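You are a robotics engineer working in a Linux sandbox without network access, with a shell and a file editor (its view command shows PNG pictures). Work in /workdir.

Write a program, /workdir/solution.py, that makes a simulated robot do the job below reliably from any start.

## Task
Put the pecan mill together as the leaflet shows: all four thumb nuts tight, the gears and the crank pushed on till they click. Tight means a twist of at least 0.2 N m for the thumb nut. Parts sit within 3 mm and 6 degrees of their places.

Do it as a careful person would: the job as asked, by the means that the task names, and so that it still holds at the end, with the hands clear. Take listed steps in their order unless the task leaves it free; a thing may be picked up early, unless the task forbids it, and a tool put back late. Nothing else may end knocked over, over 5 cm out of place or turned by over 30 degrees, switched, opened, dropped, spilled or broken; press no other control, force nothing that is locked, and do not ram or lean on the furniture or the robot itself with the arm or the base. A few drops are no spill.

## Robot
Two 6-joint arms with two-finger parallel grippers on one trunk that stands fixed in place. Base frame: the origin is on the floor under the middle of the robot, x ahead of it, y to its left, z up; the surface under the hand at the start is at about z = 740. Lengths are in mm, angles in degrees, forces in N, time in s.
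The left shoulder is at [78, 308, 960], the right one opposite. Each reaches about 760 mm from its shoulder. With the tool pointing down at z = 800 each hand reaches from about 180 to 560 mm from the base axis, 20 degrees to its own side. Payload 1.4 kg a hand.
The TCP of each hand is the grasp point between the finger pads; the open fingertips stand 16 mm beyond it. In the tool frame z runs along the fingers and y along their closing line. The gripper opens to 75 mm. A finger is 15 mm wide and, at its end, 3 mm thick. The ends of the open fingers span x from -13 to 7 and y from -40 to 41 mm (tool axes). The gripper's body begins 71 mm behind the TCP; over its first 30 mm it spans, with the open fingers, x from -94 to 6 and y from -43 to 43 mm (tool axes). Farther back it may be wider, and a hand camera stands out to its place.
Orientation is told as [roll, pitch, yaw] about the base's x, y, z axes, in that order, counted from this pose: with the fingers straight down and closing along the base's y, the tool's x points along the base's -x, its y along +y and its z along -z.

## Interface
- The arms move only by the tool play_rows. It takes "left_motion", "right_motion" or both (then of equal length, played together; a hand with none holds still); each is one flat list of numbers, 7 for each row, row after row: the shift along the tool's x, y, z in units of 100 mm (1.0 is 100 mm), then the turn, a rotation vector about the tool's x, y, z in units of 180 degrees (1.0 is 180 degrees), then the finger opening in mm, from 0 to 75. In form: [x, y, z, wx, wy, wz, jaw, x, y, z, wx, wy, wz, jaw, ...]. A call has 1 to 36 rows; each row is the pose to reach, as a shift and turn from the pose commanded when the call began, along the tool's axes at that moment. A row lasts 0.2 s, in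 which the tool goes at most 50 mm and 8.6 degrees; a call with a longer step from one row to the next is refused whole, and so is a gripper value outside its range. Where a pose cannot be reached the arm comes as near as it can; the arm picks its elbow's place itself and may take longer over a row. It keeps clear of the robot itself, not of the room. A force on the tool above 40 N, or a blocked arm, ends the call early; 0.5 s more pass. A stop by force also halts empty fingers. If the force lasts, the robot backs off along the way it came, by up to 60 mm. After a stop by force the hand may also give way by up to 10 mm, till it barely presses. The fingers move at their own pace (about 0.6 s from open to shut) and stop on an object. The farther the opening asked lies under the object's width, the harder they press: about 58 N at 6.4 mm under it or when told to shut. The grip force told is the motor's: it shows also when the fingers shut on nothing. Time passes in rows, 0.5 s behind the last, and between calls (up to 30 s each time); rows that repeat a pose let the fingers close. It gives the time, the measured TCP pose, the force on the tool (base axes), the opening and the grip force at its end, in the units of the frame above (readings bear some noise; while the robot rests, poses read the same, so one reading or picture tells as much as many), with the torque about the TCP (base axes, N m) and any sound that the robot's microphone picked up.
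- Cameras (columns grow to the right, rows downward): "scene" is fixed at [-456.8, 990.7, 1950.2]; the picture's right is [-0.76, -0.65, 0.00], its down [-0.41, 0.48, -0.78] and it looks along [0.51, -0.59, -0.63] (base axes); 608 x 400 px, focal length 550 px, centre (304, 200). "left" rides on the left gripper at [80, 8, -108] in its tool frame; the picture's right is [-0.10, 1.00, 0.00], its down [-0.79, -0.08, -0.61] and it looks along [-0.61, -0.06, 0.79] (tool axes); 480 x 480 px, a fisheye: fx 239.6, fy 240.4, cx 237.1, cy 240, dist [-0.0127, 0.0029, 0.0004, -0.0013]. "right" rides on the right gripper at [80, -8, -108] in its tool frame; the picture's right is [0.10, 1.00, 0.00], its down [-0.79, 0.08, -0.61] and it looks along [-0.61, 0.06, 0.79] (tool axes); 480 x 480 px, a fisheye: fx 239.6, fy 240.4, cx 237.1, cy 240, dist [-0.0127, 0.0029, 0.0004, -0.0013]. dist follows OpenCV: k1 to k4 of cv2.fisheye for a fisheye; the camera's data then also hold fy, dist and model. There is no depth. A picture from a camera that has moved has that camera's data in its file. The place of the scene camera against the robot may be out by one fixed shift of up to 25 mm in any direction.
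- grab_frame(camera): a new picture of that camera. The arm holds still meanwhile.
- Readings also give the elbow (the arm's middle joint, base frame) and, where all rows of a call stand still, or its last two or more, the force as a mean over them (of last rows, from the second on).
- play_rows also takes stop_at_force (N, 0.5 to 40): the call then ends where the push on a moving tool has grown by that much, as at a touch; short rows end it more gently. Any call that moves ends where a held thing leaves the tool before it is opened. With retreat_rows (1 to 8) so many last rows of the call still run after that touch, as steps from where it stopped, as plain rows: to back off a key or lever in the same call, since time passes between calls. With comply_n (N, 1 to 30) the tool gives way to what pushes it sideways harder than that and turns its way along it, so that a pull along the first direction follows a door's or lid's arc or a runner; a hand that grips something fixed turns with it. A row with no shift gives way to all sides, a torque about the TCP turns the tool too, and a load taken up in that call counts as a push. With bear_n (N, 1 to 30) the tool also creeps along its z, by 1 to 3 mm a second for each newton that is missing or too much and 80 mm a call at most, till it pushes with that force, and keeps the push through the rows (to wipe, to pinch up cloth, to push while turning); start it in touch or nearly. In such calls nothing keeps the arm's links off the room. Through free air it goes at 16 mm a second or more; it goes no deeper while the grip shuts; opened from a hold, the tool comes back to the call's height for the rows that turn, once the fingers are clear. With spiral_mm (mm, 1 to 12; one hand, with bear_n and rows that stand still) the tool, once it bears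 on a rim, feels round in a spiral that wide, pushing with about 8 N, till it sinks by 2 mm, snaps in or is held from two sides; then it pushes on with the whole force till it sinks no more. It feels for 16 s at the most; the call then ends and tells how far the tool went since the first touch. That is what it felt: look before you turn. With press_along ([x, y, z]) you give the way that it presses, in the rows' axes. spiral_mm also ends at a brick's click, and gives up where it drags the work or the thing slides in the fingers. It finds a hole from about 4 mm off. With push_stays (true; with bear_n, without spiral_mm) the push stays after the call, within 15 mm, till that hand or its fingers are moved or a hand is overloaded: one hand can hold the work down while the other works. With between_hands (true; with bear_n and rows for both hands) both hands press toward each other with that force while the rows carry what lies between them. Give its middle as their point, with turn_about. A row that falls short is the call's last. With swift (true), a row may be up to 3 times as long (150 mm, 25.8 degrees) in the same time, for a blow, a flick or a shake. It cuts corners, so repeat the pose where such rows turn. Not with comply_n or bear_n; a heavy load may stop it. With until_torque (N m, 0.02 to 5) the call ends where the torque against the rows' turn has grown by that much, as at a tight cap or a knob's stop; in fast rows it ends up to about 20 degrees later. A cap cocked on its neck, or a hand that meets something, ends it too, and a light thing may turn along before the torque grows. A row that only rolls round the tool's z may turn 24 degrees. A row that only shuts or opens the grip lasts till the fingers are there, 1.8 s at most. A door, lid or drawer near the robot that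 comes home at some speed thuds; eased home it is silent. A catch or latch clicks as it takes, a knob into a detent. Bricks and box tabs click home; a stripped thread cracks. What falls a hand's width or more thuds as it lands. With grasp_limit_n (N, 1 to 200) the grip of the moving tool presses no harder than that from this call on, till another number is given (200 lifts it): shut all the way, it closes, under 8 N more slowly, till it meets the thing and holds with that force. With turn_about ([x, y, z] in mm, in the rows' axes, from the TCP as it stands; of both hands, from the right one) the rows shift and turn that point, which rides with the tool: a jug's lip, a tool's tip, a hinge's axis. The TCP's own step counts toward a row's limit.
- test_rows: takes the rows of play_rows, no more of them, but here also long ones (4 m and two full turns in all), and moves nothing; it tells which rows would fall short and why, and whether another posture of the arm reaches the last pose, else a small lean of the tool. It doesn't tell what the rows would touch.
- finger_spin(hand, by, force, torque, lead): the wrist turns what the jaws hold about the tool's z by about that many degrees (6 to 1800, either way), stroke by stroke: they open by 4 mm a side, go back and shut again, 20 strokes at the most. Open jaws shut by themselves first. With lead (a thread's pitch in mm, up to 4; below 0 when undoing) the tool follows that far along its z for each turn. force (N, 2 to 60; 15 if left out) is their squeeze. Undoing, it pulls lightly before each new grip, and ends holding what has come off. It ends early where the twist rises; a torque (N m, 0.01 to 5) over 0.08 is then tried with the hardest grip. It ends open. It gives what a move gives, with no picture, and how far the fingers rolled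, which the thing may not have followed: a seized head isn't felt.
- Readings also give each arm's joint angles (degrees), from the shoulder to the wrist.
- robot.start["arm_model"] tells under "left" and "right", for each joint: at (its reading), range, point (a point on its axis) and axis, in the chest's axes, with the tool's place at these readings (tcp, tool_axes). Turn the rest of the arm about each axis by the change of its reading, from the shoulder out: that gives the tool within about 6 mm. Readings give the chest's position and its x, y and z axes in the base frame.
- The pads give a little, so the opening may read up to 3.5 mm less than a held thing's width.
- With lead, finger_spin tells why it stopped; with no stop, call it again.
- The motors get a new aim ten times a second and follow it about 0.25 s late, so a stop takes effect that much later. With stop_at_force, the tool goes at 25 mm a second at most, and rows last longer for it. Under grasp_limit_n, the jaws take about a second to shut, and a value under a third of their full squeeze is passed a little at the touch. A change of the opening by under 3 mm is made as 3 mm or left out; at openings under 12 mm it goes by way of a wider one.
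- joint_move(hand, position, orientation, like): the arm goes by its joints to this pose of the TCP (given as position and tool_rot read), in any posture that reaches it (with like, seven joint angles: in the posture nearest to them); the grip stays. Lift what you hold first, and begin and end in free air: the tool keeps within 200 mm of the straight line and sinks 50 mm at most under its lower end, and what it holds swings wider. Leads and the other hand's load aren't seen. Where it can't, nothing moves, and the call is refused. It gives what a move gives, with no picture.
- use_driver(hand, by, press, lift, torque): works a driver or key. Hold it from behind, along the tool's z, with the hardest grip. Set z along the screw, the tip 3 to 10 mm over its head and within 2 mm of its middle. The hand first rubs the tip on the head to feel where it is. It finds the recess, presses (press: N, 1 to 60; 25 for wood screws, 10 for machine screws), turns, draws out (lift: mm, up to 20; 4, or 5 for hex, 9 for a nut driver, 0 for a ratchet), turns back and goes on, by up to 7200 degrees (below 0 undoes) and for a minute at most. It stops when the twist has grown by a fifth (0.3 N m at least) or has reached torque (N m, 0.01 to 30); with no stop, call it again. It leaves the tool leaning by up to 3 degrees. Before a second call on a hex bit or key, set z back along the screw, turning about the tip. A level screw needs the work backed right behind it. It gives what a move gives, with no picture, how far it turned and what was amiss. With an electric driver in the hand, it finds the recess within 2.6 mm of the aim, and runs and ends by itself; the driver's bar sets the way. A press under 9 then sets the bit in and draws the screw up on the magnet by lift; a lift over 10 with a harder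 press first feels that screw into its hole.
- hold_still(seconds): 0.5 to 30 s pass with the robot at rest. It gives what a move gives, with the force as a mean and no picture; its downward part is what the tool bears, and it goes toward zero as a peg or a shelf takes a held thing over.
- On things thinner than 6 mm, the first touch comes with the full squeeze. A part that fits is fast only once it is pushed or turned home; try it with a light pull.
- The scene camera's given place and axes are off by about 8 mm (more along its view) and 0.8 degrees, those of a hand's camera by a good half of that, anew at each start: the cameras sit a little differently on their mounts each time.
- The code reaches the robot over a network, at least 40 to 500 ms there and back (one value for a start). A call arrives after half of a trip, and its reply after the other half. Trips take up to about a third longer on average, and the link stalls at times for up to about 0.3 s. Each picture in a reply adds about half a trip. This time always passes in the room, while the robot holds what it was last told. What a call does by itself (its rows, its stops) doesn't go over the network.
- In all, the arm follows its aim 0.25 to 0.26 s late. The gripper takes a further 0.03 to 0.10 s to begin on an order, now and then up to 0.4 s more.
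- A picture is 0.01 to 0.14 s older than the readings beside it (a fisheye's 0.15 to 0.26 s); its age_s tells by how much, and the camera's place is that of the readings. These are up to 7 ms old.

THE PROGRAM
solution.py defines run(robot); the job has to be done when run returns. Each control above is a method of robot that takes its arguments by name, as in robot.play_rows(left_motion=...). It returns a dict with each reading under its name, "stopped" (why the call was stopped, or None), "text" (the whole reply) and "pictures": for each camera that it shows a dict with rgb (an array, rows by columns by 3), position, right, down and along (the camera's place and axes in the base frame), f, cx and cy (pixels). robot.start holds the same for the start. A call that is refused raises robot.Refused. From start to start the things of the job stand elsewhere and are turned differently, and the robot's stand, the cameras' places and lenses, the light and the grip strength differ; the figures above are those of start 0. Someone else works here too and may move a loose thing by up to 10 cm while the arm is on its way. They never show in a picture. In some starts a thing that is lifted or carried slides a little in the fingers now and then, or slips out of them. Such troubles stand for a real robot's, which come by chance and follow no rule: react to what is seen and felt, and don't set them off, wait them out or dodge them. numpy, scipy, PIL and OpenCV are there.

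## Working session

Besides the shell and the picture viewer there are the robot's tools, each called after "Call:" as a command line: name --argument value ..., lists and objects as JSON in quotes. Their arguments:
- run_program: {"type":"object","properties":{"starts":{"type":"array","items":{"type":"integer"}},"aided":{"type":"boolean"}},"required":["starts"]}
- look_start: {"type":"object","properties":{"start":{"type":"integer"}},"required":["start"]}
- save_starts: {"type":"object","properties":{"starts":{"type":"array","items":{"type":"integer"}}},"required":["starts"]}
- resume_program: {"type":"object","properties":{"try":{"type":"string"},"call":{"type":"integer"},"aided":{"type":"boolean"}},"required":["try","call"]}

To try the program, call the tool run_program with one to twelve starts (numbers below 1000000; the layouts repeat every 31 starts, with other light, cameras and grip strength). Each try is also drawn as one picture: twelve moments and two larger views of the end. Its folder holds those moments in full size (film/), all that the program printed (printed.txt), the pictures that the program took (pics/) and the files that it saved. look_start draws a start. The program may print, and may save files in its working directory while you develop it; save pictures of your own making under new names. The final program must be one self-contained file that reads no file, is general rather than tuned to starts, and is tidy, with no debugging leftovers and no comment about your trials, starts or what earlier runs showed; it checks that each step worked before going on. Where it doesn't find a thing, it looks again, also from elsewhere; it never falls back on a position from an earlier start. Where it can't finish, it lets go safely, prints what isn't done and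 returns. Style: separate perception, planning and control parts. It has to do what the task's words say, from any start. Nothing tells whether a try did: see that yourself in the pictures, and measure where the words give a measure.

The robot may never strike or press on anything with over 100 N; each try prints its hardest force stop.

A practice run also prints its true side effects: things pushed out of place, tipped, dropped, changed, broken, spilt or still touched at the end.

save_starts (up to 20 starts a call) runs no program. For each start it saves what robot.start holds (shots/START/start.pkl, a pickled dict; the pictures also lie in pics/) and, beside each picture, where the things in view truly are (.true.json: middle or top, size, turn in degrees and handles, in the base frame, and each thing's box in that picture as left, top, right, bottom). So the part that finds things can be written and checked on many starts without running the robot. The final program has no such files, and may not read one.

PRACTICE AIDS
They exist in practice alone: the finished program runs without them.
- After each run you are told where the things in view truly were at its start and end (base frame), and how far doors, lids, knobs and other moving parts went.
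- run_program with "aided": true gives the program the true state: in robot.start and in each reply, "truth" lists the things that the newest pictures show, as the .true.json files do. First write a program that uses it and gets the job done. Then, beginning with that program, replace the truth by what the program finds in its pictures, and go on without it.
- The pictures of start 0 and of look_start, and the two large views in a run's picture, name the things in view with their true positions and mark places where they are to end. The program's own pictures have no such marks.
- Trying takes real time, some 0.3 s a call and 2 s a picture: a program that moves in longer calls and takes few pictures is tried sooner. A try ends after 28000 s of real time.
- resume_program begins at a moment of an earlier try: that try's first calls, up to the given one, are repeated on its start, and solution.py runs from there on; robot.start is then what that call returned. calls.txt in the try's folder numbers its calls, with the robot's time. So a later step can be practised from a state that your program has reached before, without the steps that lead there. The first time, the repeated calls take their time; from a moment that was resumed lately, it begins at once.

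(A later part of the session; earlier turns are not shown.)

```bash
cd /workdir; cat src/44_sights* src/45_kit* src/48_bench*
```

```text
# ---------------------------------------------------------------- perception: taking stock, and close looks

def take_stock(views, wanted, bench, calibration, around=None):
    """Looks for so many parts of each kind, all over the bench or round a spot.

    Returns the finds, and the spots at which something nearly matched.
    """
    things = bench.things() + [(CHEST, np.eye(4))]
    window = () if around is None else (around[:2] - 220, around[:2] + 220)
    votes, found, doubtful = PaintVotes(views, [things[0], things[-1]], *window), [], []
    for kind, count in wanted.items():
        finds = find_parts(kind, count, votes, views, things, calibration)
        sure = [find for find in finds if find.score > 1]
        found, things = found + sure, things + [(kind.shape, find.place) for find in sure]
        doubtful += [find.place[:3, 3] for find in finds if find.score <= 1]
    return found, doubtful


def settle(finds, calibration):
    """Calibrates the arms on found parts as well, and gives the places that follow."""
    marks = [Landmark(find.place, find.kind.lift) for find in finds]
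    for mark, find in zip(marks, finds):
        for view, fit in find.sightings:
            if fit.score > 0.45:
                calibration.add(view, mark, fit)
    calibration.solve(3)
    return [mark.place for mark in marks]


def least_seen(views, bench, count, around=None):
    """The free spots within reach, or round a spot, that the pictures show the worst."""
    grid, things = bench_grid(CELL, TABLE + 10)[:, :, 0], bench.things() + [(CHEST, np.eye(4))]
    seen = 0.0
    for view in views:
        points = apply(inv(view.camera), grid)
        seen = seen + view.sample(view.project(points), np.uint8(sight_lines(view, things))) / np.linalg.norm(points, axis=-1) ** 4
    near = np.min([np.linalg.norm(CELLS - arm_base(side)[:2], axis=-1) for side in SIGNS], axis=0) < 750
    near &= around is None or np.linalg.norm(CELLS - around[:2], axis=-1) < 170
    taken = np.any([footprint(thing) for thing in things[:-1]], axis=0)
    free = near & (distance_transform_edt(~bench.top) < 120 / CELL) & (distance_transform_edt(~taken) > 12 / CELL)
    seen = np.where(free & (bench.clutter[0][0].depth(grid.reshape(-1, 3) + 40 * Z).reshape(free.shape) > 0), seen, np.inf)
    for _ in range(count):
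        spot = grid[np.unravel_index(seen.argmin(), seen.shape)]
        seen = np.where(np.linalg.norm(grid - spot, axis=-1) < 130, np.inf, seen)
        yield spot


def sight_part(view, kind, place, things, doubt):
    """Where a part is, near a place, by one picture from close by; and how well it matches: above 1 is a match."""
    screens = screens_for(view, near_things(things, place[:3, 3]))
    fit = search_shape(view, kind.shape, inv(view.camera) @ place, doubt, screens, 24)
    score = (fit.score + 0.3 * paint_match(view, kind.shape, fit.place, screens)) / kind.pass_mark
    note(view, f"{kind.name} {score:.2f} {fit.count}", (kind.shape, fit.place, screens))  #D
    return merge(place, doubt, [(view.camera @ fit.place, fit_noise(fit))]), score


def sight_held(view, kind, tool, doubt, usual):
    """The hand's pose in the axes of the part that it holds, its match, and whether the part has slid in the fingers.

    The doubt says how far the given pose may be out along the camera's line of sight, and in its lean.
    """
    def doubts(across, along, lean):
        carry = adjoint(tool @ spin(Y, -36))
        return carry @ spread(across, 0.5, along, 1.5, lean, 1.5) @ carry.T

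    guess, screens = inv(tool @ view.arm.mount), [view.hand]
    reaches, doubt = ((4, 3, 2), 0.25) if kind.small else ((10, 6, 3, 2), min(doubt, 1))
    best = kept = fit_shape(view, kind.shape, guess, doubts(2, 1.4 * doubt, 3 * doubt), screens, reaches)
    for angle in (0, 12, -12, 24, -24, 36, -36)[:1 if kind.small else 7] if kept.score < 0.85 * usual else ():
        turned = inv(view.arm.mount) @ spin(Y, angle) @ inv(tool)
        slid = search_shape(view, kind.shape, turned, doubts(6, 0.5, 1) if kind.small else doubts(6, 6, 6), screens, 20)
        step = pose_step(view.arm.mount @ kept.place @ inv(view.arm.mount @ slid.place))
        if abs(step[1]) < 3 and np.linalg.norm(step[[0, 2, 4]]) > 3:
            best = max(best, slid._replace(score=slid.score - 0.08 - abs(angle) / 600), key=lambda fit: fit.score)
    return inv(view.arm.mount @ best.place), best.score, best is not kept


def sight_grip(view, kind, grip, tool, fingers, things):
    """The pose of another hand, which stands at a tool pose, in the axes of the part that it holds; and its match."""
    doubt = adjoint(grip) @ spread(5, 1, 5, 1.5, 5, 1.5) @ adjoint(grip).T
    seen, match = max((sight_part(view, kind, tool @ spin(Y, angle) @ inv(grip), things + [(fingers, tool)], doubt)
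                       for angle in (0, 7, -7, 14, -14)), key=lambda sight: sight[1])
    return inv(seen) @ tool, match


FRAME_WITH_HOPPER = Shape(frame_pieces() + [piece.moved(shift(z=TOP)) for piece in hopper_pieces()], 4.0)


def sight_mill(view, bench, calibration, held=(), sideways=3.0, yaw=1.0):
    """Where the mill stands by one picture from close by, and how well it matches."""
    shape = FRAME_WITH_HOPPER if HOPPER_SEAT in bench.seated else FRAME
    screens = screens_for(view, near_things(bench.things(HOPPER_SEAT)[1:], bench.mill[:3, 3]) + list(held))
    guess, doubt = inv(view.camera) @ bench.mill, calibration.doubt(view, bench.mill) + bench_doubt(bench.mill, sideways, 0.5, yaw)
    fit = fit_shape(view, shape, guess, doubt, screens, (8, 5, 3, 2, 2))
    for angle in (0, -4 * yaw, 4 * yaw):
        if fit.score < 0.55:
            start = likely_shifts(view, shape, guess @ spin(Z, angle), screens, 36, 1)[0][0]
            fit = max(fit, fit_shape(view, shape, guess, 4 * doubt, screens, (10, 6, 3, 2, 2), start), key=lambda f: f.score)
    note(view, f"mill {fit.score:.2f} {fit.count}", (shape, fit.place, screens), *[(s, inv(view.camera) @ p, [view.hand]) for s, p in held])  #D
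    return view.camera @ fit.place, fit.score
# ---------------------------------------------------------------- planning: how parts are held and where they go

Grip = namedtuple("Grip", "tool width cost")
Rest = namedtuple("Rest", "place period")  # a part's place over a spot of the bench, and the turn that leaves it alike
SPINS = np.array([spin(Z, a) for a in range(0, 360, 15)])
FINGER_PADS = ((-3, 0, 0), (-1, 0, 8))


def carried(poses, balls):
    """The balls at each of the poses."""
    centres = balls[:, :3] @ poses[..., :3, :3].swapaxes(-1, -2) + poses[..., None, :3, 3]
    return np.concatenate([centres, np.broadcast_to(balls[:, 3:], centres.shape[:-1] + (1,))], axis=-1)


def pinches(spot, closing, width, pads=FINGER_PADS, cost=0.0, either_way=False):
    """Grips with the pads on a spot of a part, closing along an axis, the fingers coming from all round it."""
    y = unit(closing)
    x = unit(np.cross(y, Z if abs(y[2]) < 0.9 else X))
    base = pose(spot, np.c_[x, y, np.cross(x, y)])
    return [Grip(base @ spin(Z, flip) @ spin(Y, angle) @ shift(*np.negative(pad)), width, cost + pad[2] / 16)
            for flip in ((0, 180) if either_way else (0,)) for angle in range(0, 360, 10) for pad in pads]


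class Kind:
    """A kind of part: its shape, the turns that leave it alike, the ways that it can lie, and the grips that it allows."""

    def __init__(self, name, pieces, turns, rests, grips, pass_mark, weight, pitch=2.0, lift=0.3, skew_limit=12, margin=0.3):
        self.name, self.shape, self.turns, self.rests = name, Shape(pieces, pitch), np.array(turns), rests
        self.pass_mark, self.weight, self.lift, self.skew_limit = pass_mark, weight, lift, skew_limit
        self.small = self.shape.radius < 30  # too small for a picture to tell its distance and its lean
        skin = Shape(pieces, 7.0).outline(1e4 * unit((1, 2, 3)))[0]
        self.balls = np.c_[skin, np.full(len(skin), 1.5)]
        self.grips = [grip for grip in grips if self._clears(grip, margin)]
        lying = carried(rests[0].place @ np.array([g.tool for g in self.grips]), hand_balls(40))
        self.handy = (lying[..., 2] - lying[..., 3]).min(axis=1) > 1.5  # the grips that the bench top leaves room for

    def _clears(self, grip, margin):
        """True if the open fingers come to a grip without touching the part."""
        ways = (carried(grip.tool @ shift(z=-back), hand_balls(grip.width + 6)) for back in (0, 7, 14, 21, 28, 36))
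        return all(np.min(self.shape.depth(balls[:, :3]) - balls[:, 3]) > margin for balls in ways)


@lru_cache(maxsize=None)
def hand_balls(jaw):
    """Balls (x, y, z, radius; tool axes) that fill the fingers, the gripper's body and its camera."""
    balls = []
    sections = np.array(FINGER[::-1])
    for z in (14, 11, 7, 3, -1, -5, -10, -15, -21, -28, -36, -46, -58):
        back, front, thick = [np.interp(z, sections[:, 0], sections[:, k]) for k in (1, 2, 3)]
        for x in np.linspace(back + thick / 2, front - thick / 2, 5):
            balls += [(x, side * (jaw + thick) / 2, z, thick / 2) for side in SIGNS]
    balls += [(x, y, -82, 17) for x in (-82, -56, -30, -5) for y in (-32, -11, 11, 32)]
    balls += [(-44, 0, z, 38) for z in (-110, -135, -166)] + [(x, 0, -110, 13) for x in (5, 20, 35, 50, 65)]
    return np.array(balls + [(80, y, -108, 22) for y in (-8, 8)])


def bearing_kind(paint, height, notched_on_top):
    grips = [g for x, cost in ((0, 0), (-8, 0.3), (8, 0.3), (-32, 2), (32, 2))
             for g in pinches((x, 0, height - 7), Y, 10, ((-3, 0, 8),), cost)]
    grips += [g for x in (-32, 32) for g in pinches((x, 0, height / 2), Z, height, ((0, 0, 12),), 2, True)]
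    rests = [Rest(shift(), 180), Rest(shift(y=height / 2, z=5) @ LEVEL, 360)]
    return Kind(f"{paint} bearing", bearing_pieces(paint, height, notched_on_top), SPINS[::12], rests, grips, 0.76, 0.2,
                lift=3, skew_limit=48)


def roller_kind(name, paint, crank_end):
    ends = [Grip(pose((dx, 0, 22.3), np.diag([-1, 1, -1])) @ spin(Z, flip), 65, 0) for flip in (0, 180) for dx in (-3, 0, 3)]
    return Kind(name, roller_pieces(paint, crank_end), [spin(Y, a) for a in range(0, 360, 6)],
                [Rest(shift(z=z), 360) for z in (29, 18)], ends + pinches((0, 0, 0), X, 36, ((-3, 0, 2),), 1), 0.63, 3.0, lift=4)


def hopper_kind():
    wall = pinches((0, -35.5, 48), (0, 0.984, 0.179), 3.2, ((-3, 0, 2),), either_way=True)
    grips = wall + [g._replace(tool=spin(Z, 90) @ g.tool) for g in wall]
    return Kind("hopper", hopper_pieces(), SPINS[::12], [Rest(shift(), 180)], grips, 0.7, 3.4, pitch=3)


def box_kind():
    spots = [((i * 33.9, y, 34), X, cost) for i in SIGNS for y, cost in ((-22, 0), (38, 0.5))]
    spots += [((i * 17, y, 35), Y, cost) for i in SIGNS for y, cost in ((-39.4, 0.5), (56.4, 1))]
    grips = [g for spot, closing, cost in spots for g in pinches(spot, closing, 3.2, ((-3, 0, 3),), cost, True)]
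    return Kind("catch box", box_pieces(), SPINS[:1], [Rest(shift(), 360)], grips, 0.64, 0.8, pitch=3, margin=2.5)


def pushed_box_kind():
    """The catch box with, for grips, the poses in which open fingers touch its front on both sides of the knob, or shut ones the knob."""
    both = [(g, -41, 47) for a in (-25, 0, 25) for g in pinches((0, 0, 18), turn(Y, a) @ X, 36, ((0, 0, 15),), abs(a) / 80, True)]
    shut = [(g, -58.3, 31) for a in range(0, 180, 30) for g in pinches((0, 0, 19), turn(Y, a) @ X, -4, ((0, 0, 15),), 1.2, True)]
    shut += [(g._replace(tool=spin(X, a) @ g.tool), -58.3, 31) for a in (20, 30)
             for g in pinches((0, 0, 19), Y, -4, ((0, 0, 15),), 1.2, True) if g.tool[2, 2] < -0.7]
    pushes = []
    for grip, front, height in both + shut:
        if grip.tool[1, 2] > 0.3 and grip.tool[2, 2] < 0:
            balls = carried(grip.tool, hand_balls(grip.width + 6))
            reach = (balls[:, 1] + balls[:, 3])[balls[:, 2] < height].max()
            pushes.append(Grip(shift(y=front - 0.5 - reach) @ grip.tool, grip.width, grip.cost - 15 / 16))
    return Kind("catch box", box_pieces(), SPINS[:1], [Rest(shift(), 360)], pushes, 0.64, 0.0, pitch=3)


def head_on(grip, degrees=31):
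    """True for a grip on a hub that can push hard along the hub's axis."""
    return grip.tool[2, 2] < -np.cos(np.radians(degrees)) and np.hypot(*grip.tool[:2, 3]) < 12


def gear_kind(paint, weight):
    grips = [g for g in pinches((0, 0, 16), Y, 20, ((-1, 0, 9), (0, 0, 11), (0, 0, 13))) if head_on(g)]
    return Kind(f"{paint} gear", gear_pieces(paint), SPINS, [Rest(shift(), 0)], grips, 0.72, weight)


def crank_kind():
    rests = [Rest(shift(y=30, z=12.3) @ spin(X, 2.8) @ spin(Y, 85 * i) @ shift(z=-20), 360) for i in SIGNS] + [Rest(shift(y=30), 360)]
    grips = [g._replace(cost=g.cost + 2 + 2 * g.tool[2, 2]) for a in range(0, 180, 45) for z in (13, 15)
             for g in pinches((0, 0, z), turn(Z, a) @ Y, 21, ((0, 0, 10),), (z - 13) / 4, True) if head_on(g, 95)]
    grips += pinches((0, -31, 2.5), Z, 4, ((0, 0, 10),), 1, True)
    return Kind("crank", crank_pieces(), SPINS[:1], rests, grips, 0.76, 0.8, margin=1.5)


def frame_kind():
    webs = [g for i in SIGNS for y in (-20, -10, 0, 10, 20) for z in (112, 124, 137)
            for g in pinches((47 * i, y, z), X, 6, ((-3, 0, 0),), (abs(y) + z - 112) / 40, True)]
    walls = [g for x, y in STUDS for z in (115, 135) for g in pinches((x, y, z), Y, 18, ((-3, 0, 0),), 1.5, True)]
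    return Kind("mill frame", frame_pieces(), SPINS[:1], [Rest(shift(), 360)], webs + walls, 0.5, 25.0, pitch=4)


def knobbed_kind(name, pieces, height, width):
    grips = [g for a in (0, 30, 60) for g in pinches((0, 0, height), turn(Z, a) @ Y, width)]
    return Kind(name, pieces, SPINS[::6], [Rest(shift(), 90)], grips, 0.76, 0.3)


MILL, BOX, HOPPER, CRANK = frame_kind(), box_kind(), hopper_kind(), crank_kind()
WHITE, BLUE = bearing_kind("white", 25, True), bearing_kind("blue", 34.5, False)
BLACK_ROLLER, SILVER_ROLLER = roller_kind("black roller", "black", False), roller_kind("silver roller", "silver", True)
ROLLERS = BLACK_ROLLER, SILVER_ROLLER
BLACK_GEAR, BRASS_GEAR = gear_kind("black", 0.3), gear_kind("brass", 1.0)
GUARD, LID = knobbed_kind("finger guard", guard_pieces(), 37, 13.6), knobbed_kind("hopper lid", lid_pieces(), 31, 24)
NUT = Kind("thumb nut", nut_pieces(), SPINS, [Rest(shift(), 0)], pinches((0, 0, 11), Y, 26, ((0, 0, 7), (0, 0, 10))), 0.97, 0.1)
KIT = {BLUE: 2, BRASS_GEAR: 1, BLACK_GEAR: 1, HOPPER: 1, LID: 1, BLACK_ROLLER: 1, SILVER_ROLLER: 1, CRANK: 1, GUARD: 1, NUT: 4,
       BOX: 1, WHITE: 2}  # those that are easiest to tell come first
PLAY = {BOX: 8.0, WHITE: 7.0, BLUE: 7.0, HOPPER: 6.0, NUT: 4.5, BLACK_GEAR: 9.0, BRASS_GEAR: 9.0, CRANK: 9.0}  # mm short, yet in


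class Seat:
    """A part's place in the mill's axes, the way that it comes from (up to where it is free), how far short of its
    place it stops before it is screwed or pressed home, the grips that serve, and by how much it must come from above."""

    def __init__(self, kind, place, lead, short=0.0, serves=lambda grip: True, rise=0.0):
        self.kind, self.place, self.out, self.lead = kind, place, unit(lead), np.linalg.norm(lead) - short
        self.hover = (self.lead + 12) * self.out + rise * Z  # where the hand takes aim
        self.serves, self.serving = serves, np.array([serves(grip) for grip in kind.grips])
        self.play = PLAY.get(kind, 3.5)
        self.twist = 9.0 if kind in (BLACK_GEAR, BRASS_GEAR) else 1.5  # degrees, to and fro, where it catches
        self.stops = shift(*short * self.out) @ place @ (SPINS if kind is CRANK else kind.turns)


BOX_START = Seat(BOX, shift(0, -66, 7.5), -52 * Y, rise=16)
BOX_SEAT = Seat(BOX, shift(0, -22.3, 8), -47 * Y)
BOX_PUSH = Seat(pushed_box_kind(), BOX_SEAT.place, -52 * Y)
WHITE_SEATS = [Seat(WHITE, shift(0, y, SILL), 68 * Z) for y in (SLOT_Y, -SLOT_Y)]
ROLLER_SEATS = [Seat(kind, shift(x, 0, AXLE_Z), 45 * Z) for kind, x in zip(ROLLERS, (-AXLE_X, AXLE_X))]
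BLUE_SEATS = [Seat(BLUE, shift(0, y, AXLE_Z), 43 * Z) for y in (SLOT_Y, -SLOT_Y)]
HOPPER_SEAT = Seat(HOPPER, shift(z=TOP), 28 * Z)
NUT_SEATS = [Seat(NUT, shift(x, y, TOP + PLATE + 1), 24 * Z, 7) for x, y in STUDS]
PRESS_SEATS = [Seat(BLACK_GEAR, shift(-AXLE_X, -55, AXLE_Z) @ LEVEL, -26 * Y, 3),
               Seat(BRASS_GEAR, shift(AXLE_X, -55, AXLE_Z) @ LEVEL, -43 * Y, 3),
               Seat(CRANK, shift(AXLE_X, -75, AXLE_Z) @ LEVEL, -24 * Y, 3, lambda grip: head_on(grip, 75))]
GUARD_SEAT = Seat(GUARD, shift(z=157), 61 * Z)
LID_SEAT = Seat(LID, shift(z=202), 20 * Z)
LEAFLET = [BOX_SEAT, *WHITE_SEATS, *ROLLER_SEATS, *BLUE_SEATS, HOPPER_SEAT, *NUT_SEATS, *PRESS_SEATS, GUARD_SEAT, LID_SEAT]
# ---------------------------------------------------------------- planning: what is known of the bench

CELLS = bench_grid(CELL)[:, :, 0, :2]


def cell_of(points):
    index = np.round((points[..., :2] - CELLS[0, 0]) / CELL).astype(int)
    return tuple(np.clip(index[..., k], 0, CELLS.shape[k] - 1) for k in (0, 1))


def footprint(*things):
    """The cells within the convex outline of shapes at their places."""
    rows, columns = cell_of(np.vstack([apply(place, shape.corners) for shape, place in things]))
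    return cv2.fillConvexPoly(np.zeros(CELLS.shape[:2], np.uint8), cv2.convexHull(np.int32(np.c_[columns, rows])), 1) > 0


def opened(cells, size):
    return cv2.morphologyEx(np.uint8(cells), cv2.MORPH_OPEN, np.ones((size, size))) > 0


class Clutter:
    """Whatever else stands on the bench, as an obstacle. Wide things are taken to rise away from the robot."""

    def __init__(self, covered):
        height = np.float32(opened(covered, 9))[::2, ::2]
        for row in range(1, len(height)):
            height[row] *= min(1, row) * np.minimum(height[row - 1] + 4 * CELL, 270)
        levels = np.arange(1, 330, 2 * CELL)
        self.distance = np.float16(2 * CELL * distance_transform_edt(height[..., None] < levels) - CELL)
        self.corners = np.array([[*CELLS[0, 0], TABLE], [*CELLS[-1, -1], TABLE + 270]])

    def depth(self, points):
        rows, columns = cell_of(points)
        levels = np.clip(np.round((points[:, 2] - TABLE) / (2 * CELL)).astype(int), 0, self.distance.shape[2] - 1)
        return self.distance[rows // 2, columns // 2, levels]


def grounded(kind, place):
    """A measured place of a part, raised if it has the part sunk in the bench."""
    return shift(z=max(0.0, TABLE - apply(place, kind.shape.corners)[:, 2].min())) @ place


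class Part:
    def __init__(self, kind, place):
        self.kind, self.place = kind, grounded(kind, place)
        self.missed = []  # tool poses at which the fingers have failed to take it
        self.put_back = 0  # how often it has been laid down again for want of a sure hold

    @property
    def doubt(self):
        return bench_doubt(self.place, 6, self.kind.lift, 4)


class Bench:
    """The mill's place, the places of its seated parts in its axes, the loose parts, and what else takes up room."""

    def __init__(self, mill):
        self.mill, self.seated, self.turned, self.loose, self.cradles = mill, {}, {}, [], []
        self.fixed, self.shunned = [], []  # parts that cannot be moved aside, and places of the mill that have not served
        self.covered, self.top, self.clutter = np.zeros(CELLS.shape[:2], bool), np.zeros(CELLS.shape[:2], bool), []

    def add(self, kind, place):
        self.loose.append(Part(kind, place))
        if kind in ROLLERS and place[2, 3] > TABLE + 23.5:
            self.cradles.append((CRADLE, flat_pose(*place[:2, 3], heading(place[:3, 1]) - 90, place[2, 3])))

    def lacking(self, *held):
        """How many parts of each kind are not accounted for."""
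        known = [thing.kind for thing in [*self.loose, *self.seated, *held]]
        return {kind: count - known.count(kind) for kind, count in KIT.items() if count > known.count(kind)}

    def things(self, *without):
        """Shapes with their places, but for some loose parts or seats."""
        return ([(FRAME, self.mill)] + self.cradles
                + [(seat.kind.shape, self.mill @ place) for seat, place in self.seated.items() if seat not in without]
                + [(part.kind.shape, part.place) for part in self.loose if part not in without])

    def obstacles(self, *without):
        return [(ROBOT, np.eye(4))] + self.things(*without)

    def chart(self, bare):
        """Takes note of the cells that do not look bare. Between and behind the known things there surely is bench."""
        things = self.things()
        self.top |= footprint(*things, *[(shape, shift(150, 100 * i) @ place) for shape, place in things for i in SIGNS])
        self.covered = opened(~bare, 2)
        self.clutter = [(Clutter(self.covered & ~footprint(*things)), np.eye(4))]

    def room(self, without=(), kept_free=False):
        """For each cell the distance to the nearest thing; the bench is taken to end just beyond its sure part."""
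        taken = self.covered | kept_free | (distance_transform_edt(~self.top) > 12 / CELL)
        for thing in self.things(*without):
            taken |= footprint(thing)
        return CELL * distance_transform_edt(~taken)
```

```bash
cd /workdir; cat src/50_planning* src/54_millplan*
```

```text
# ---------------------------------------------------------------- planning: clearances, grips and routes

ROBOT = Shape([Piece(p.corners) for p in [box((-90, 171), (-455, 455), (810, 910)), box((-80, 85), (-90, 90), (890, 1700))]
               + [barrel(80, (890, 1040), arm_base(side)[:2]) for side in SIGNS]])  # with the distance that it keeps from itself
BARRED = 1e4  # the cost of a step that is not clear


class Balls:
    """Balls as an obstacle."""

    def __init__(self, balls):
        self.balls = balls
        self.corners = np.vstack([balls[:, :3] - balls[:, 3:], balls[:, :3] + balls[:, 3:]])

    def depth(self, points):
        return (cdist(points, self.balls[:, :3]) - self.balls[:, 3]).min(axis=1)


def arm_balls(side, joints):
    """Balls along the forearm and the wrist."""
    shares = np.array([[0, 1, 0, 0], [0, 0.75, 0.25, 0], [0, 0.5, 0.5, 0], [0, 0.25, 0.75, 0], [0, 0, 1, 0], [0, 0, 0.5, 0.5]])
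    centres = shares @ chain(side, joints)[0]
    return np.concatenate([centres, np.full(centres.shape[:-1] + (1,), 52.0)], axis=-1)


def arm_body(side, joints, tool, balls, margin=20.0):
    """An arm with its hand's balls as an obstacle to the other arm. The robot keeps a margin round the bulky parts."""
    balls = np.vstack([carried(tool, balls), arm_balls(side, joints)])
    balls[:, 3] += margin * (balls[:, 3] > 12.5)
    return Balls(balls), np.eye(4)


def clearance(balls, obstacles, enough=30.0, floor=TABLE):
    """For each set of balls its least distance from the bench top and the obstacles (shapes with their places)."""
    least = np.minimum(enough, (balls[..., 2] - balls[..., 3]).min(axis=-1) - floor)
    low, high = (balls[..., :3] - balls[..., 3:]).min(axis=1) - enough, (balls[..., :3] + balls[..., 3:]).max(axis=1) + enough
    for shape, place in obstacles:
        corners = apply(place, shape.corners)
        sets = np.flatnonzero((least > -3) & np.all((low < corners.max(0)) & (high > corners.min(0)), axis=1))
        if len(sets):
            local, radii = apply(inv(place), balls[sets, :, :3]), balls[sets, :, 3]
            room = np.maximum(shape.corners.min(0) - local, local - shape.corners.max(0)).max(axis=-1) - radii
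            near = room < least[sets, None]
            room[near] = np.maximum(room[near], shape.depth(local[near]) - radii[near])
            least[sets] = np.minimum(least[sets], room.min(axis=-1))
    return least


def strain(arm, ways, jaw, obstacles, least=1.0):
    """How awkward each way (a row of tool poses) is for an arm: infinite where it cannot be gone."""
    joints = arm.joints(ways)
    room = leeway(joints).min(axis=-1) - np.where(np.ptp(joints, axis=-2).max(axis=-1) > 70, 99, 0)
    free = np.where(room > 1.5 + least, 30.0, -99.0)
    for k in range(ways.shape[1]):
        left = np.flatnonzero(free > least)
        for some in np.array_split(left, len(left) // 200 + 1) if len(left) else ():
            balls = np.concatenate([carried(ways[some, k], hand_balls(jaw)), arm_balls(arm.side, joints[some, k])], axis=1)
            free[some] = np.minimum(free[some], clearance(balls, obstacles))
    return np.where(free > least, 8 / np.maximum(room, 1) + 4 / np.maximum(free - least + 1.5, 1), np.inf)


def shifted(tools, steps):
    """Each tool pose moved by each of the steps (base axes)."""
    return np.array([shift(*step) for step in steps]) @ tools[:, None]


def backed(tools, distances):
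    """Each tool pose drawn back along its fingers by each of the distances."""
    return tools[:, None] @ np.array([shift(z=-d) for d in distances])


def joint_line(a, b):
    """Joint positions, two degrees apart, from one to another."""
    return np.linspace(a, b, int(abs(np.subtract(b, a)).max() / 2) + 2)


def route(arm, start, goal, balls, obstacles, bumps, chance):
    """Joint waypoints to a goal that keep a hand's balls clear, and by how much their room falls short of ample.

    Bumps are joint positions at which the arm has been stopped. The waypoints are None if no way is found.
    """
    def room(joints):
        free = clearance(np.concatenate([carried(arm.tool(joints), balls), arm_balls(arm.side, joints)], axis=1), obstacles)
        return np.min([free] + [2 * abs(joints - bump).max(axis=1) - 6 for bump in bumps], axis=0)

    @lru_cache(maxsize=None)
    def rate(a, b):
        steps = joint_line(a, b)
        needs = np.min([end + 1.5 * abs(steps - joints).max(axis=1) - 2 for end, joints in zip(ends, (start, goal))], axis=0)
        free = room(steps)
        lack = np.maximum(np.minimum(needs, 25) - free, 0)
        return np.sum(lack ** 2) / 4 + BARRED * np.sum(free < np.minimum(needs, 4)), lack.max()

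    def cost(way, limit=np.inf):
        total = np.linalg.norm(np.diff(way, axis=0), axis=1).sum() + 10 * len(way)
        for leg in sorted(zip(way, way[1:]), key=lambda leg: np.linalg.norm(np.subtract(*leg))):
            total += rate(*leg)[0] if total < limit else 0
        return total

    def exits(end):
        tool = arm.tool(end)
        steps = [70 * Z, 150 * Z, 220 * Z, -70 * tool[:3, 2], 150 * Z - 70 * unit((tool[:3, 3] - arm_base(arm.side)) * (1, 1, 0))]
        legs = [[end - lift * np.eye(6)[1]] for lift in (8, 18, 32)]
        legs += [arm.joints(shifted(tool[None], [step / 2, step])[0]) for step in steps]
        return [[end]] + [[end, *leg] for leg in legs if leeway(np.array(leg)).min() > min(2, leeway(end))]

    def detour(way):
        k = chance.integers(1, len(way))
        joints = np.add(way[k - 1], chance.random() * np.subtract(way[k], way[k - 1]))
        joints += chance.normal((0, -0.7, 0, 0, 0, 0)) * chance.choice((5, 14))
        return [*way[:k], np.clip(joints, LIMITS[:, 0] + 3, LIMITS[:, 1] - 3), *way[k + chance.integers(1 + (k + 1 < len(way))):]]

    ends, best = room(np.array([start, goal])), (np.inf, None)
    ways = [out + in_[::-1] for out in exits(start) for in_ in exits(goal)]
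    for count in range(len(ways) + 200):
        if count >= len(ways) and best[0] < cost(best[1], 0) + (30 if count < len(ways) + 50 else BARRED):
            break
        way = [tuple(joints) for joints in (ways[count] if count < len(ways) else detour(best[1]))]
        best = min(best, (cost(way, best[0]), way), key=lambda option: option[0])
    return np.array(best[1][1:]) if best[0] < BARRED else None, max(rate(*leg)[1] for leg in zip(best[1], best[1][1:]))


SURVEY = np.array([[-28, 11, 99, 71, 90, -28], [-21, 40, 57, 71, 89, 59], [14, 38, 60, 67, 91, -76],
                   [42, 32, 68, 68, 91, -28], [26, 39, 58, 68, 89, 66], [21, 7, 103, 70, 90, 21]], float)
PARK = np.array([-45, 0, 105, 70, 90, -15], float)
OVERHEAD = 955.0


def lookouts(arm, target, distances, lowest=OVERHEAD):
    """Joint positions at which a hand's camera sees a spot clear of the fingers."""
    sight = np.array([-0.31, 0, 0.95])
    tools = np.array([pose(target, turn(Z, yaw) @ turn(Y, 180 + pitch) @ turn(X, roll)) @ shift(*-far * sight - arm.mount[:3, 3])
                      for yaw in range(0, 360, 20) for pitch in (-50, -35, -20, -5, 10) for roll in (-30, -15, 0, 15, 30)
                      for far in distances])
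    joints = arm.joints(tools)
    balls = np.concatenate([carried(tools, hand_balls(75)), arm_balls(arm.side, joints)], axis=1)
    return joints[(leeway(joints) > 6) & ((balls[..., 2] - balls[..., 3]).min(axis=1) > lowest - 18)]


def spread_out(choices, taken, count):
    """So many of the choices, each as unlike the taken ones as can be."""
    taken = list(taken)
    for _ in range(count if len(choices) else 0):
        taken.append(choices[np.linalg.norm(choices[:, None] - np.array(taken), axis=2).min(axis=1).argmax()])
        yield taken[-1]
# ---------------------------------------------------------------- planning: where the mill should stand

Shove = namedtuple("Shove", "way in_the_way kept_free")
BASE = Shape([box((-100, 100), (-76, 64), (0, FLOOR))])
LANE = Shape([box((-45, 45), (-190, -76), (0, FLOOR))])  # where the catch box is brought in
HARD_SEATS = [*WHITE_SEATS, *ROLLER_SEATS, *PRESS_SEATS, BOX_PUSH, BOX_START, *BLUE_SEATS, *NUT_SEATS]


def first_seat(kind):
    return BOX_START if kind is BOX else next(seat for seat in LEAFLET if seat.kind is kind)


def within_reach(arms, mill, limit, done):
    """True if the hands get at all seats but those that are done, with some room to spare before the chest."""
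    def obstacles(seat):
        return [(ROBOT, shift(x=10))] + before(seat, mill)[1:]

    done = [*done, BOX_START, BOX_PUSH] if BOX_SEAT in done else done
    return (all(seat_costs(arms, seat, mill, obstacles(seat))[:, seat.kind.handy | (seat.kind is CRANK)].min()
                - grip_costs(seat.kind)[seat.serving].min() < limit for seat in HARD_SEATS if seat not in done)
            and all(plan_sweep(arms, seat, mill, obstacles(seat)).arm for seat in NUT_SEATS if PRESS_SEATS[0] not in done))


def stranded(arms, bench, mill):
    """The loose parts that the mill, standing at a place, will keep the hands from when their turn comes."""
    return [part for part in bench.loose if gap(part.place, mill)[0] < 300
            and not any_picks(arms, part, before(first_seat(part.kind), mill) + bench.cradles)]


def plan_aside(arms, bench, holds, mill, kept_free, least=1.0):
    """Where to lay a part that must not stay where it is, with the mill to stand at a place."""
    part = holds[0].part
    seat = first_seat(part.kind)
    onward = np.minimum(seat_costs(arms, seat, mill, before(seat, mill)), np.where(part.kind.handy, 6, np.inf))
    room = bench.room([part], kept_free)
    for clutter in (bench.clutter, []):
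        obstacles = bench.obstacles(part) + before(seat, mill)[1:] + clutter
        put = plan_rest(arms, part.kind, holds, onward, room, (part.place[:2, 3] + (380, 0)) / 2, obstacles, least)
        if put.hold:
            return put
    return NO_PUT


def stretch(mills):
    """By how much the mill stands too far from the shoulders, or its front too near the chest, at a rough count."""
    seats = np.array([(mills @ seat.place)[:, :2, 3] for seat in WHITE_SEATS + ROLLER_SEATS])
    far = np.min([np.linalg.norm(seats - arm_base(side)[:2], axis=-1) for side in SIGNS], axis=0).max(axis=0)
    spans = np.array([[(mills @ seat.place)[:, :2, 3] - arm_base(side)[:2] for seat in NUT_SEATS] for side in SIGNS])
    behind = np.sum(unit(spans) * mills[:, :2, 0], axis=-1) * np.sign(STUDS)[:, :1]
    nuts = (np.linalg.norm(spans, axis=-1) - np.interp(behind, (-0.5, 0, 0.5), (600, 545, 475))).min(axis=0).max(axis=0)
    front = (mills @ shift(y=-300))[:, 0, 3]
    return np.max([far - 525, nuts, 150 - front, 0.3 * (front - 640), 350 - mills[:, 0, 3]], axis=0)


def flat_ways(start, goal):
    """Ways over the bench between two places: shifting and turning at once, or one after the other."""
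    step, angle = goal[:3, 3] - start[:3, 3], wrap(yaw_of(goal) - yaw_of(start))
    shares = np.linspace(0, 1, int(np.linalg.norm(step) / 20 + abs(angle) / 10) + 2)
    late, early = np.clip(2 * shares - 1, 0, 1), np.clip(2 * shares, 0, 1)
    for shifts, turns in ((shares, shares), (early, late), (late, early)):
        way = np.tile(start, (len(shares), 1, 1))
        way[:, :3, 3] += shifts[:, None] * step
        way[:, :3, :3] = Rotation.from_rotvec(np.radians(angle * turns)[:, None] * Z).as_matrix() @ start[:3, :3]
        yield way


def flat_distance(shape, places, points):
    """For each place of an oblong shape, the distance of points on the bench from it."""
    local = (points - places[:, None, :2, 3]) @ places[:, :2, :2]
    return np.maximum(shape.corners[:, :2].min(0) - local, local - shape.corners[:, :2].max(0)).max(axis=-1)


def shoves(bench, goals, covered):
    """For each goal of the mill that nothing fixed bars, the cheapest way there with the parts that lie in it."""
    barred = np.any([footprint(cradle) for cradle in bench.cradles] + [covered], axis=0)
    brink = distance_transform_edt(~bench.top) > 24 / CELL
    rims = [cells & ~cv2.erode(np.uint8(cells), np.ones((3, 3))).astype(bool) for cells in (barred, brink)]
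    groups = [CELLS[rim][::2] for rim in rims] + [apply(part.place, part.kind.balls[::8, :3])[:, :2] for part in bench.loose]
    points, owner = np.vstack(groups), np.repeat(np.arange(len(groups)), [len(group) for group in groups])
    near = np.linalg.norm(points - bench.mill[:2, 3], axis=1) < 480
    points, owner = points[near], owner[near]
    needed = np.minimum(12, flat_distance(BASE, bench.mill[None], points)[0] - 2)
    in_lane = ~np.isin(owner, [1] + [2 + k for k, part in enumerate(bench.loose) if part.kind is BOX])
    for index, goal in enumerate(goals):
        lane = set(owner[in_lane & (flat_distance(LANE, goal[None], points)[0] < np.where(owner, 6, -6))])
        options = []
        for way in flat_ways(bench.mill, goal) if 0 not in lane else ():
            hit = lane | set(owner[flat_distance(BASE, way, points).min(axis=0) < needed])
            if not hit & ({0, 1} | {2 + k for k, part in enumerate(bench.loose) if part in bench.fixed}):
                options.append((index, way, [bench.loose[k - 2] for k in hit]))
        if options:
            yield min(options, key=lambda option: len(option[2]))


def shove_along(way, in_the_way):
    swept = [footprint((BASE, a), (BASE, b)) for a, b in zip(way, way[1:])] + [footprint((LANE, way[-1]))]
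    return Shove(way, in_the_way, np.any(swept, axis=0))


def plan_shove(arms, bench, goal=None):
    """A way for the mill to where the hands reach all its seats, to an earlier goal if it can be; it may also stay."""
    if goal is not None:
        far, wide = gap(bench.mill, goal)
        there = far < 14 and wide < 6 and within_reach(arms, bench.mill, 3.5 if far > 6 or wide > 3 else 8, bench.seated)
        for covered in (bench.covered, bench.covered & False):
            for _, way, in_the_way in shoves(bench, np.array([bench.mill, goal][not there:]), covered):
                return shove_along(way, in_the_way)
    goals = np.array([bench.mill] + [flat_pose(x, y, yaw, TABLE) for x in range(360, 580, 20) for y in range(-200, 220, 25)
                                     for yaw in range(-225, 50, 15)])
    far, wide = gap(bench.mill, goals)
    costs = (far + wide > 0) + far / 150 + wide / 60 + np.maximum(stretch(goals) + 20, 0) / 20
    costs += sum(5 * (np.add(*gap(place, goals) * np.array([[1], [2]])) < 60) for place in bench.shunned)
    order = np.argsort(np.where(stretch(goals) < 0, costs, np.inf))[:1100]
    for covered, limit in ((bench.covered, 2.4), (bench.covered, 5), (bench.covered & False, 5)):
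        options = sorted(shoves(bench, goals[order], covered), key=lambda option: costs[order[option[0]]] + 0.8 * len(option[2]))
        for _, way, in_the_way in options[:20]:
            if within_reach(arms, way[-1], limit, bench.seated) and (
                    limit > 3 or not any(part.kind in ROLLERS for part in stranded(arms, bench, way[-1]))):
                return shove_along(way, in_the_way)
    return None


def plan_drag(arms, bench, way, clutter):
    """The arm and the grip that take the mill the farthest along a way, and how many of its places that covers."""
    best, obstacles = (np.inf, None, None, 0), [(ROBOT, np.eye(4))] + bench.things(*bench.seated)[1:] + clutter
    tools = np.array([grip.tool for grip in MILL.grips])
    tipping = max(abs(unit((inv(a) @ b)[:3, 3])[1]) for a, b in zip(way, way[1:])) * (tools[:, 2, 3] - 112) / 8
    for arm in arms:
        costs = strain(arm, backed(way[0] @ tools, (0, 20, 50)), 30, bench.obstacles() + clutter) + grip_costs(MILL)
        for count in range(2, len(way) + 1):
            step = np.concatenate([(way[count - 2] @ tools)[:, None], backed(way[count - 1] @ tools, (0, 45))], axis=1)
            costs = np.maximum(costs, strain(arm, step, 30, obstacles, 4.0) + grip_costs(MILL))
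            rating = (costs + tipping).min() - 10 * count / len(way)
            if rating < best[0]:
                best = rating, arm, MILL.grips[(costs + tipping).argmin()], count
    return best[1:]
```

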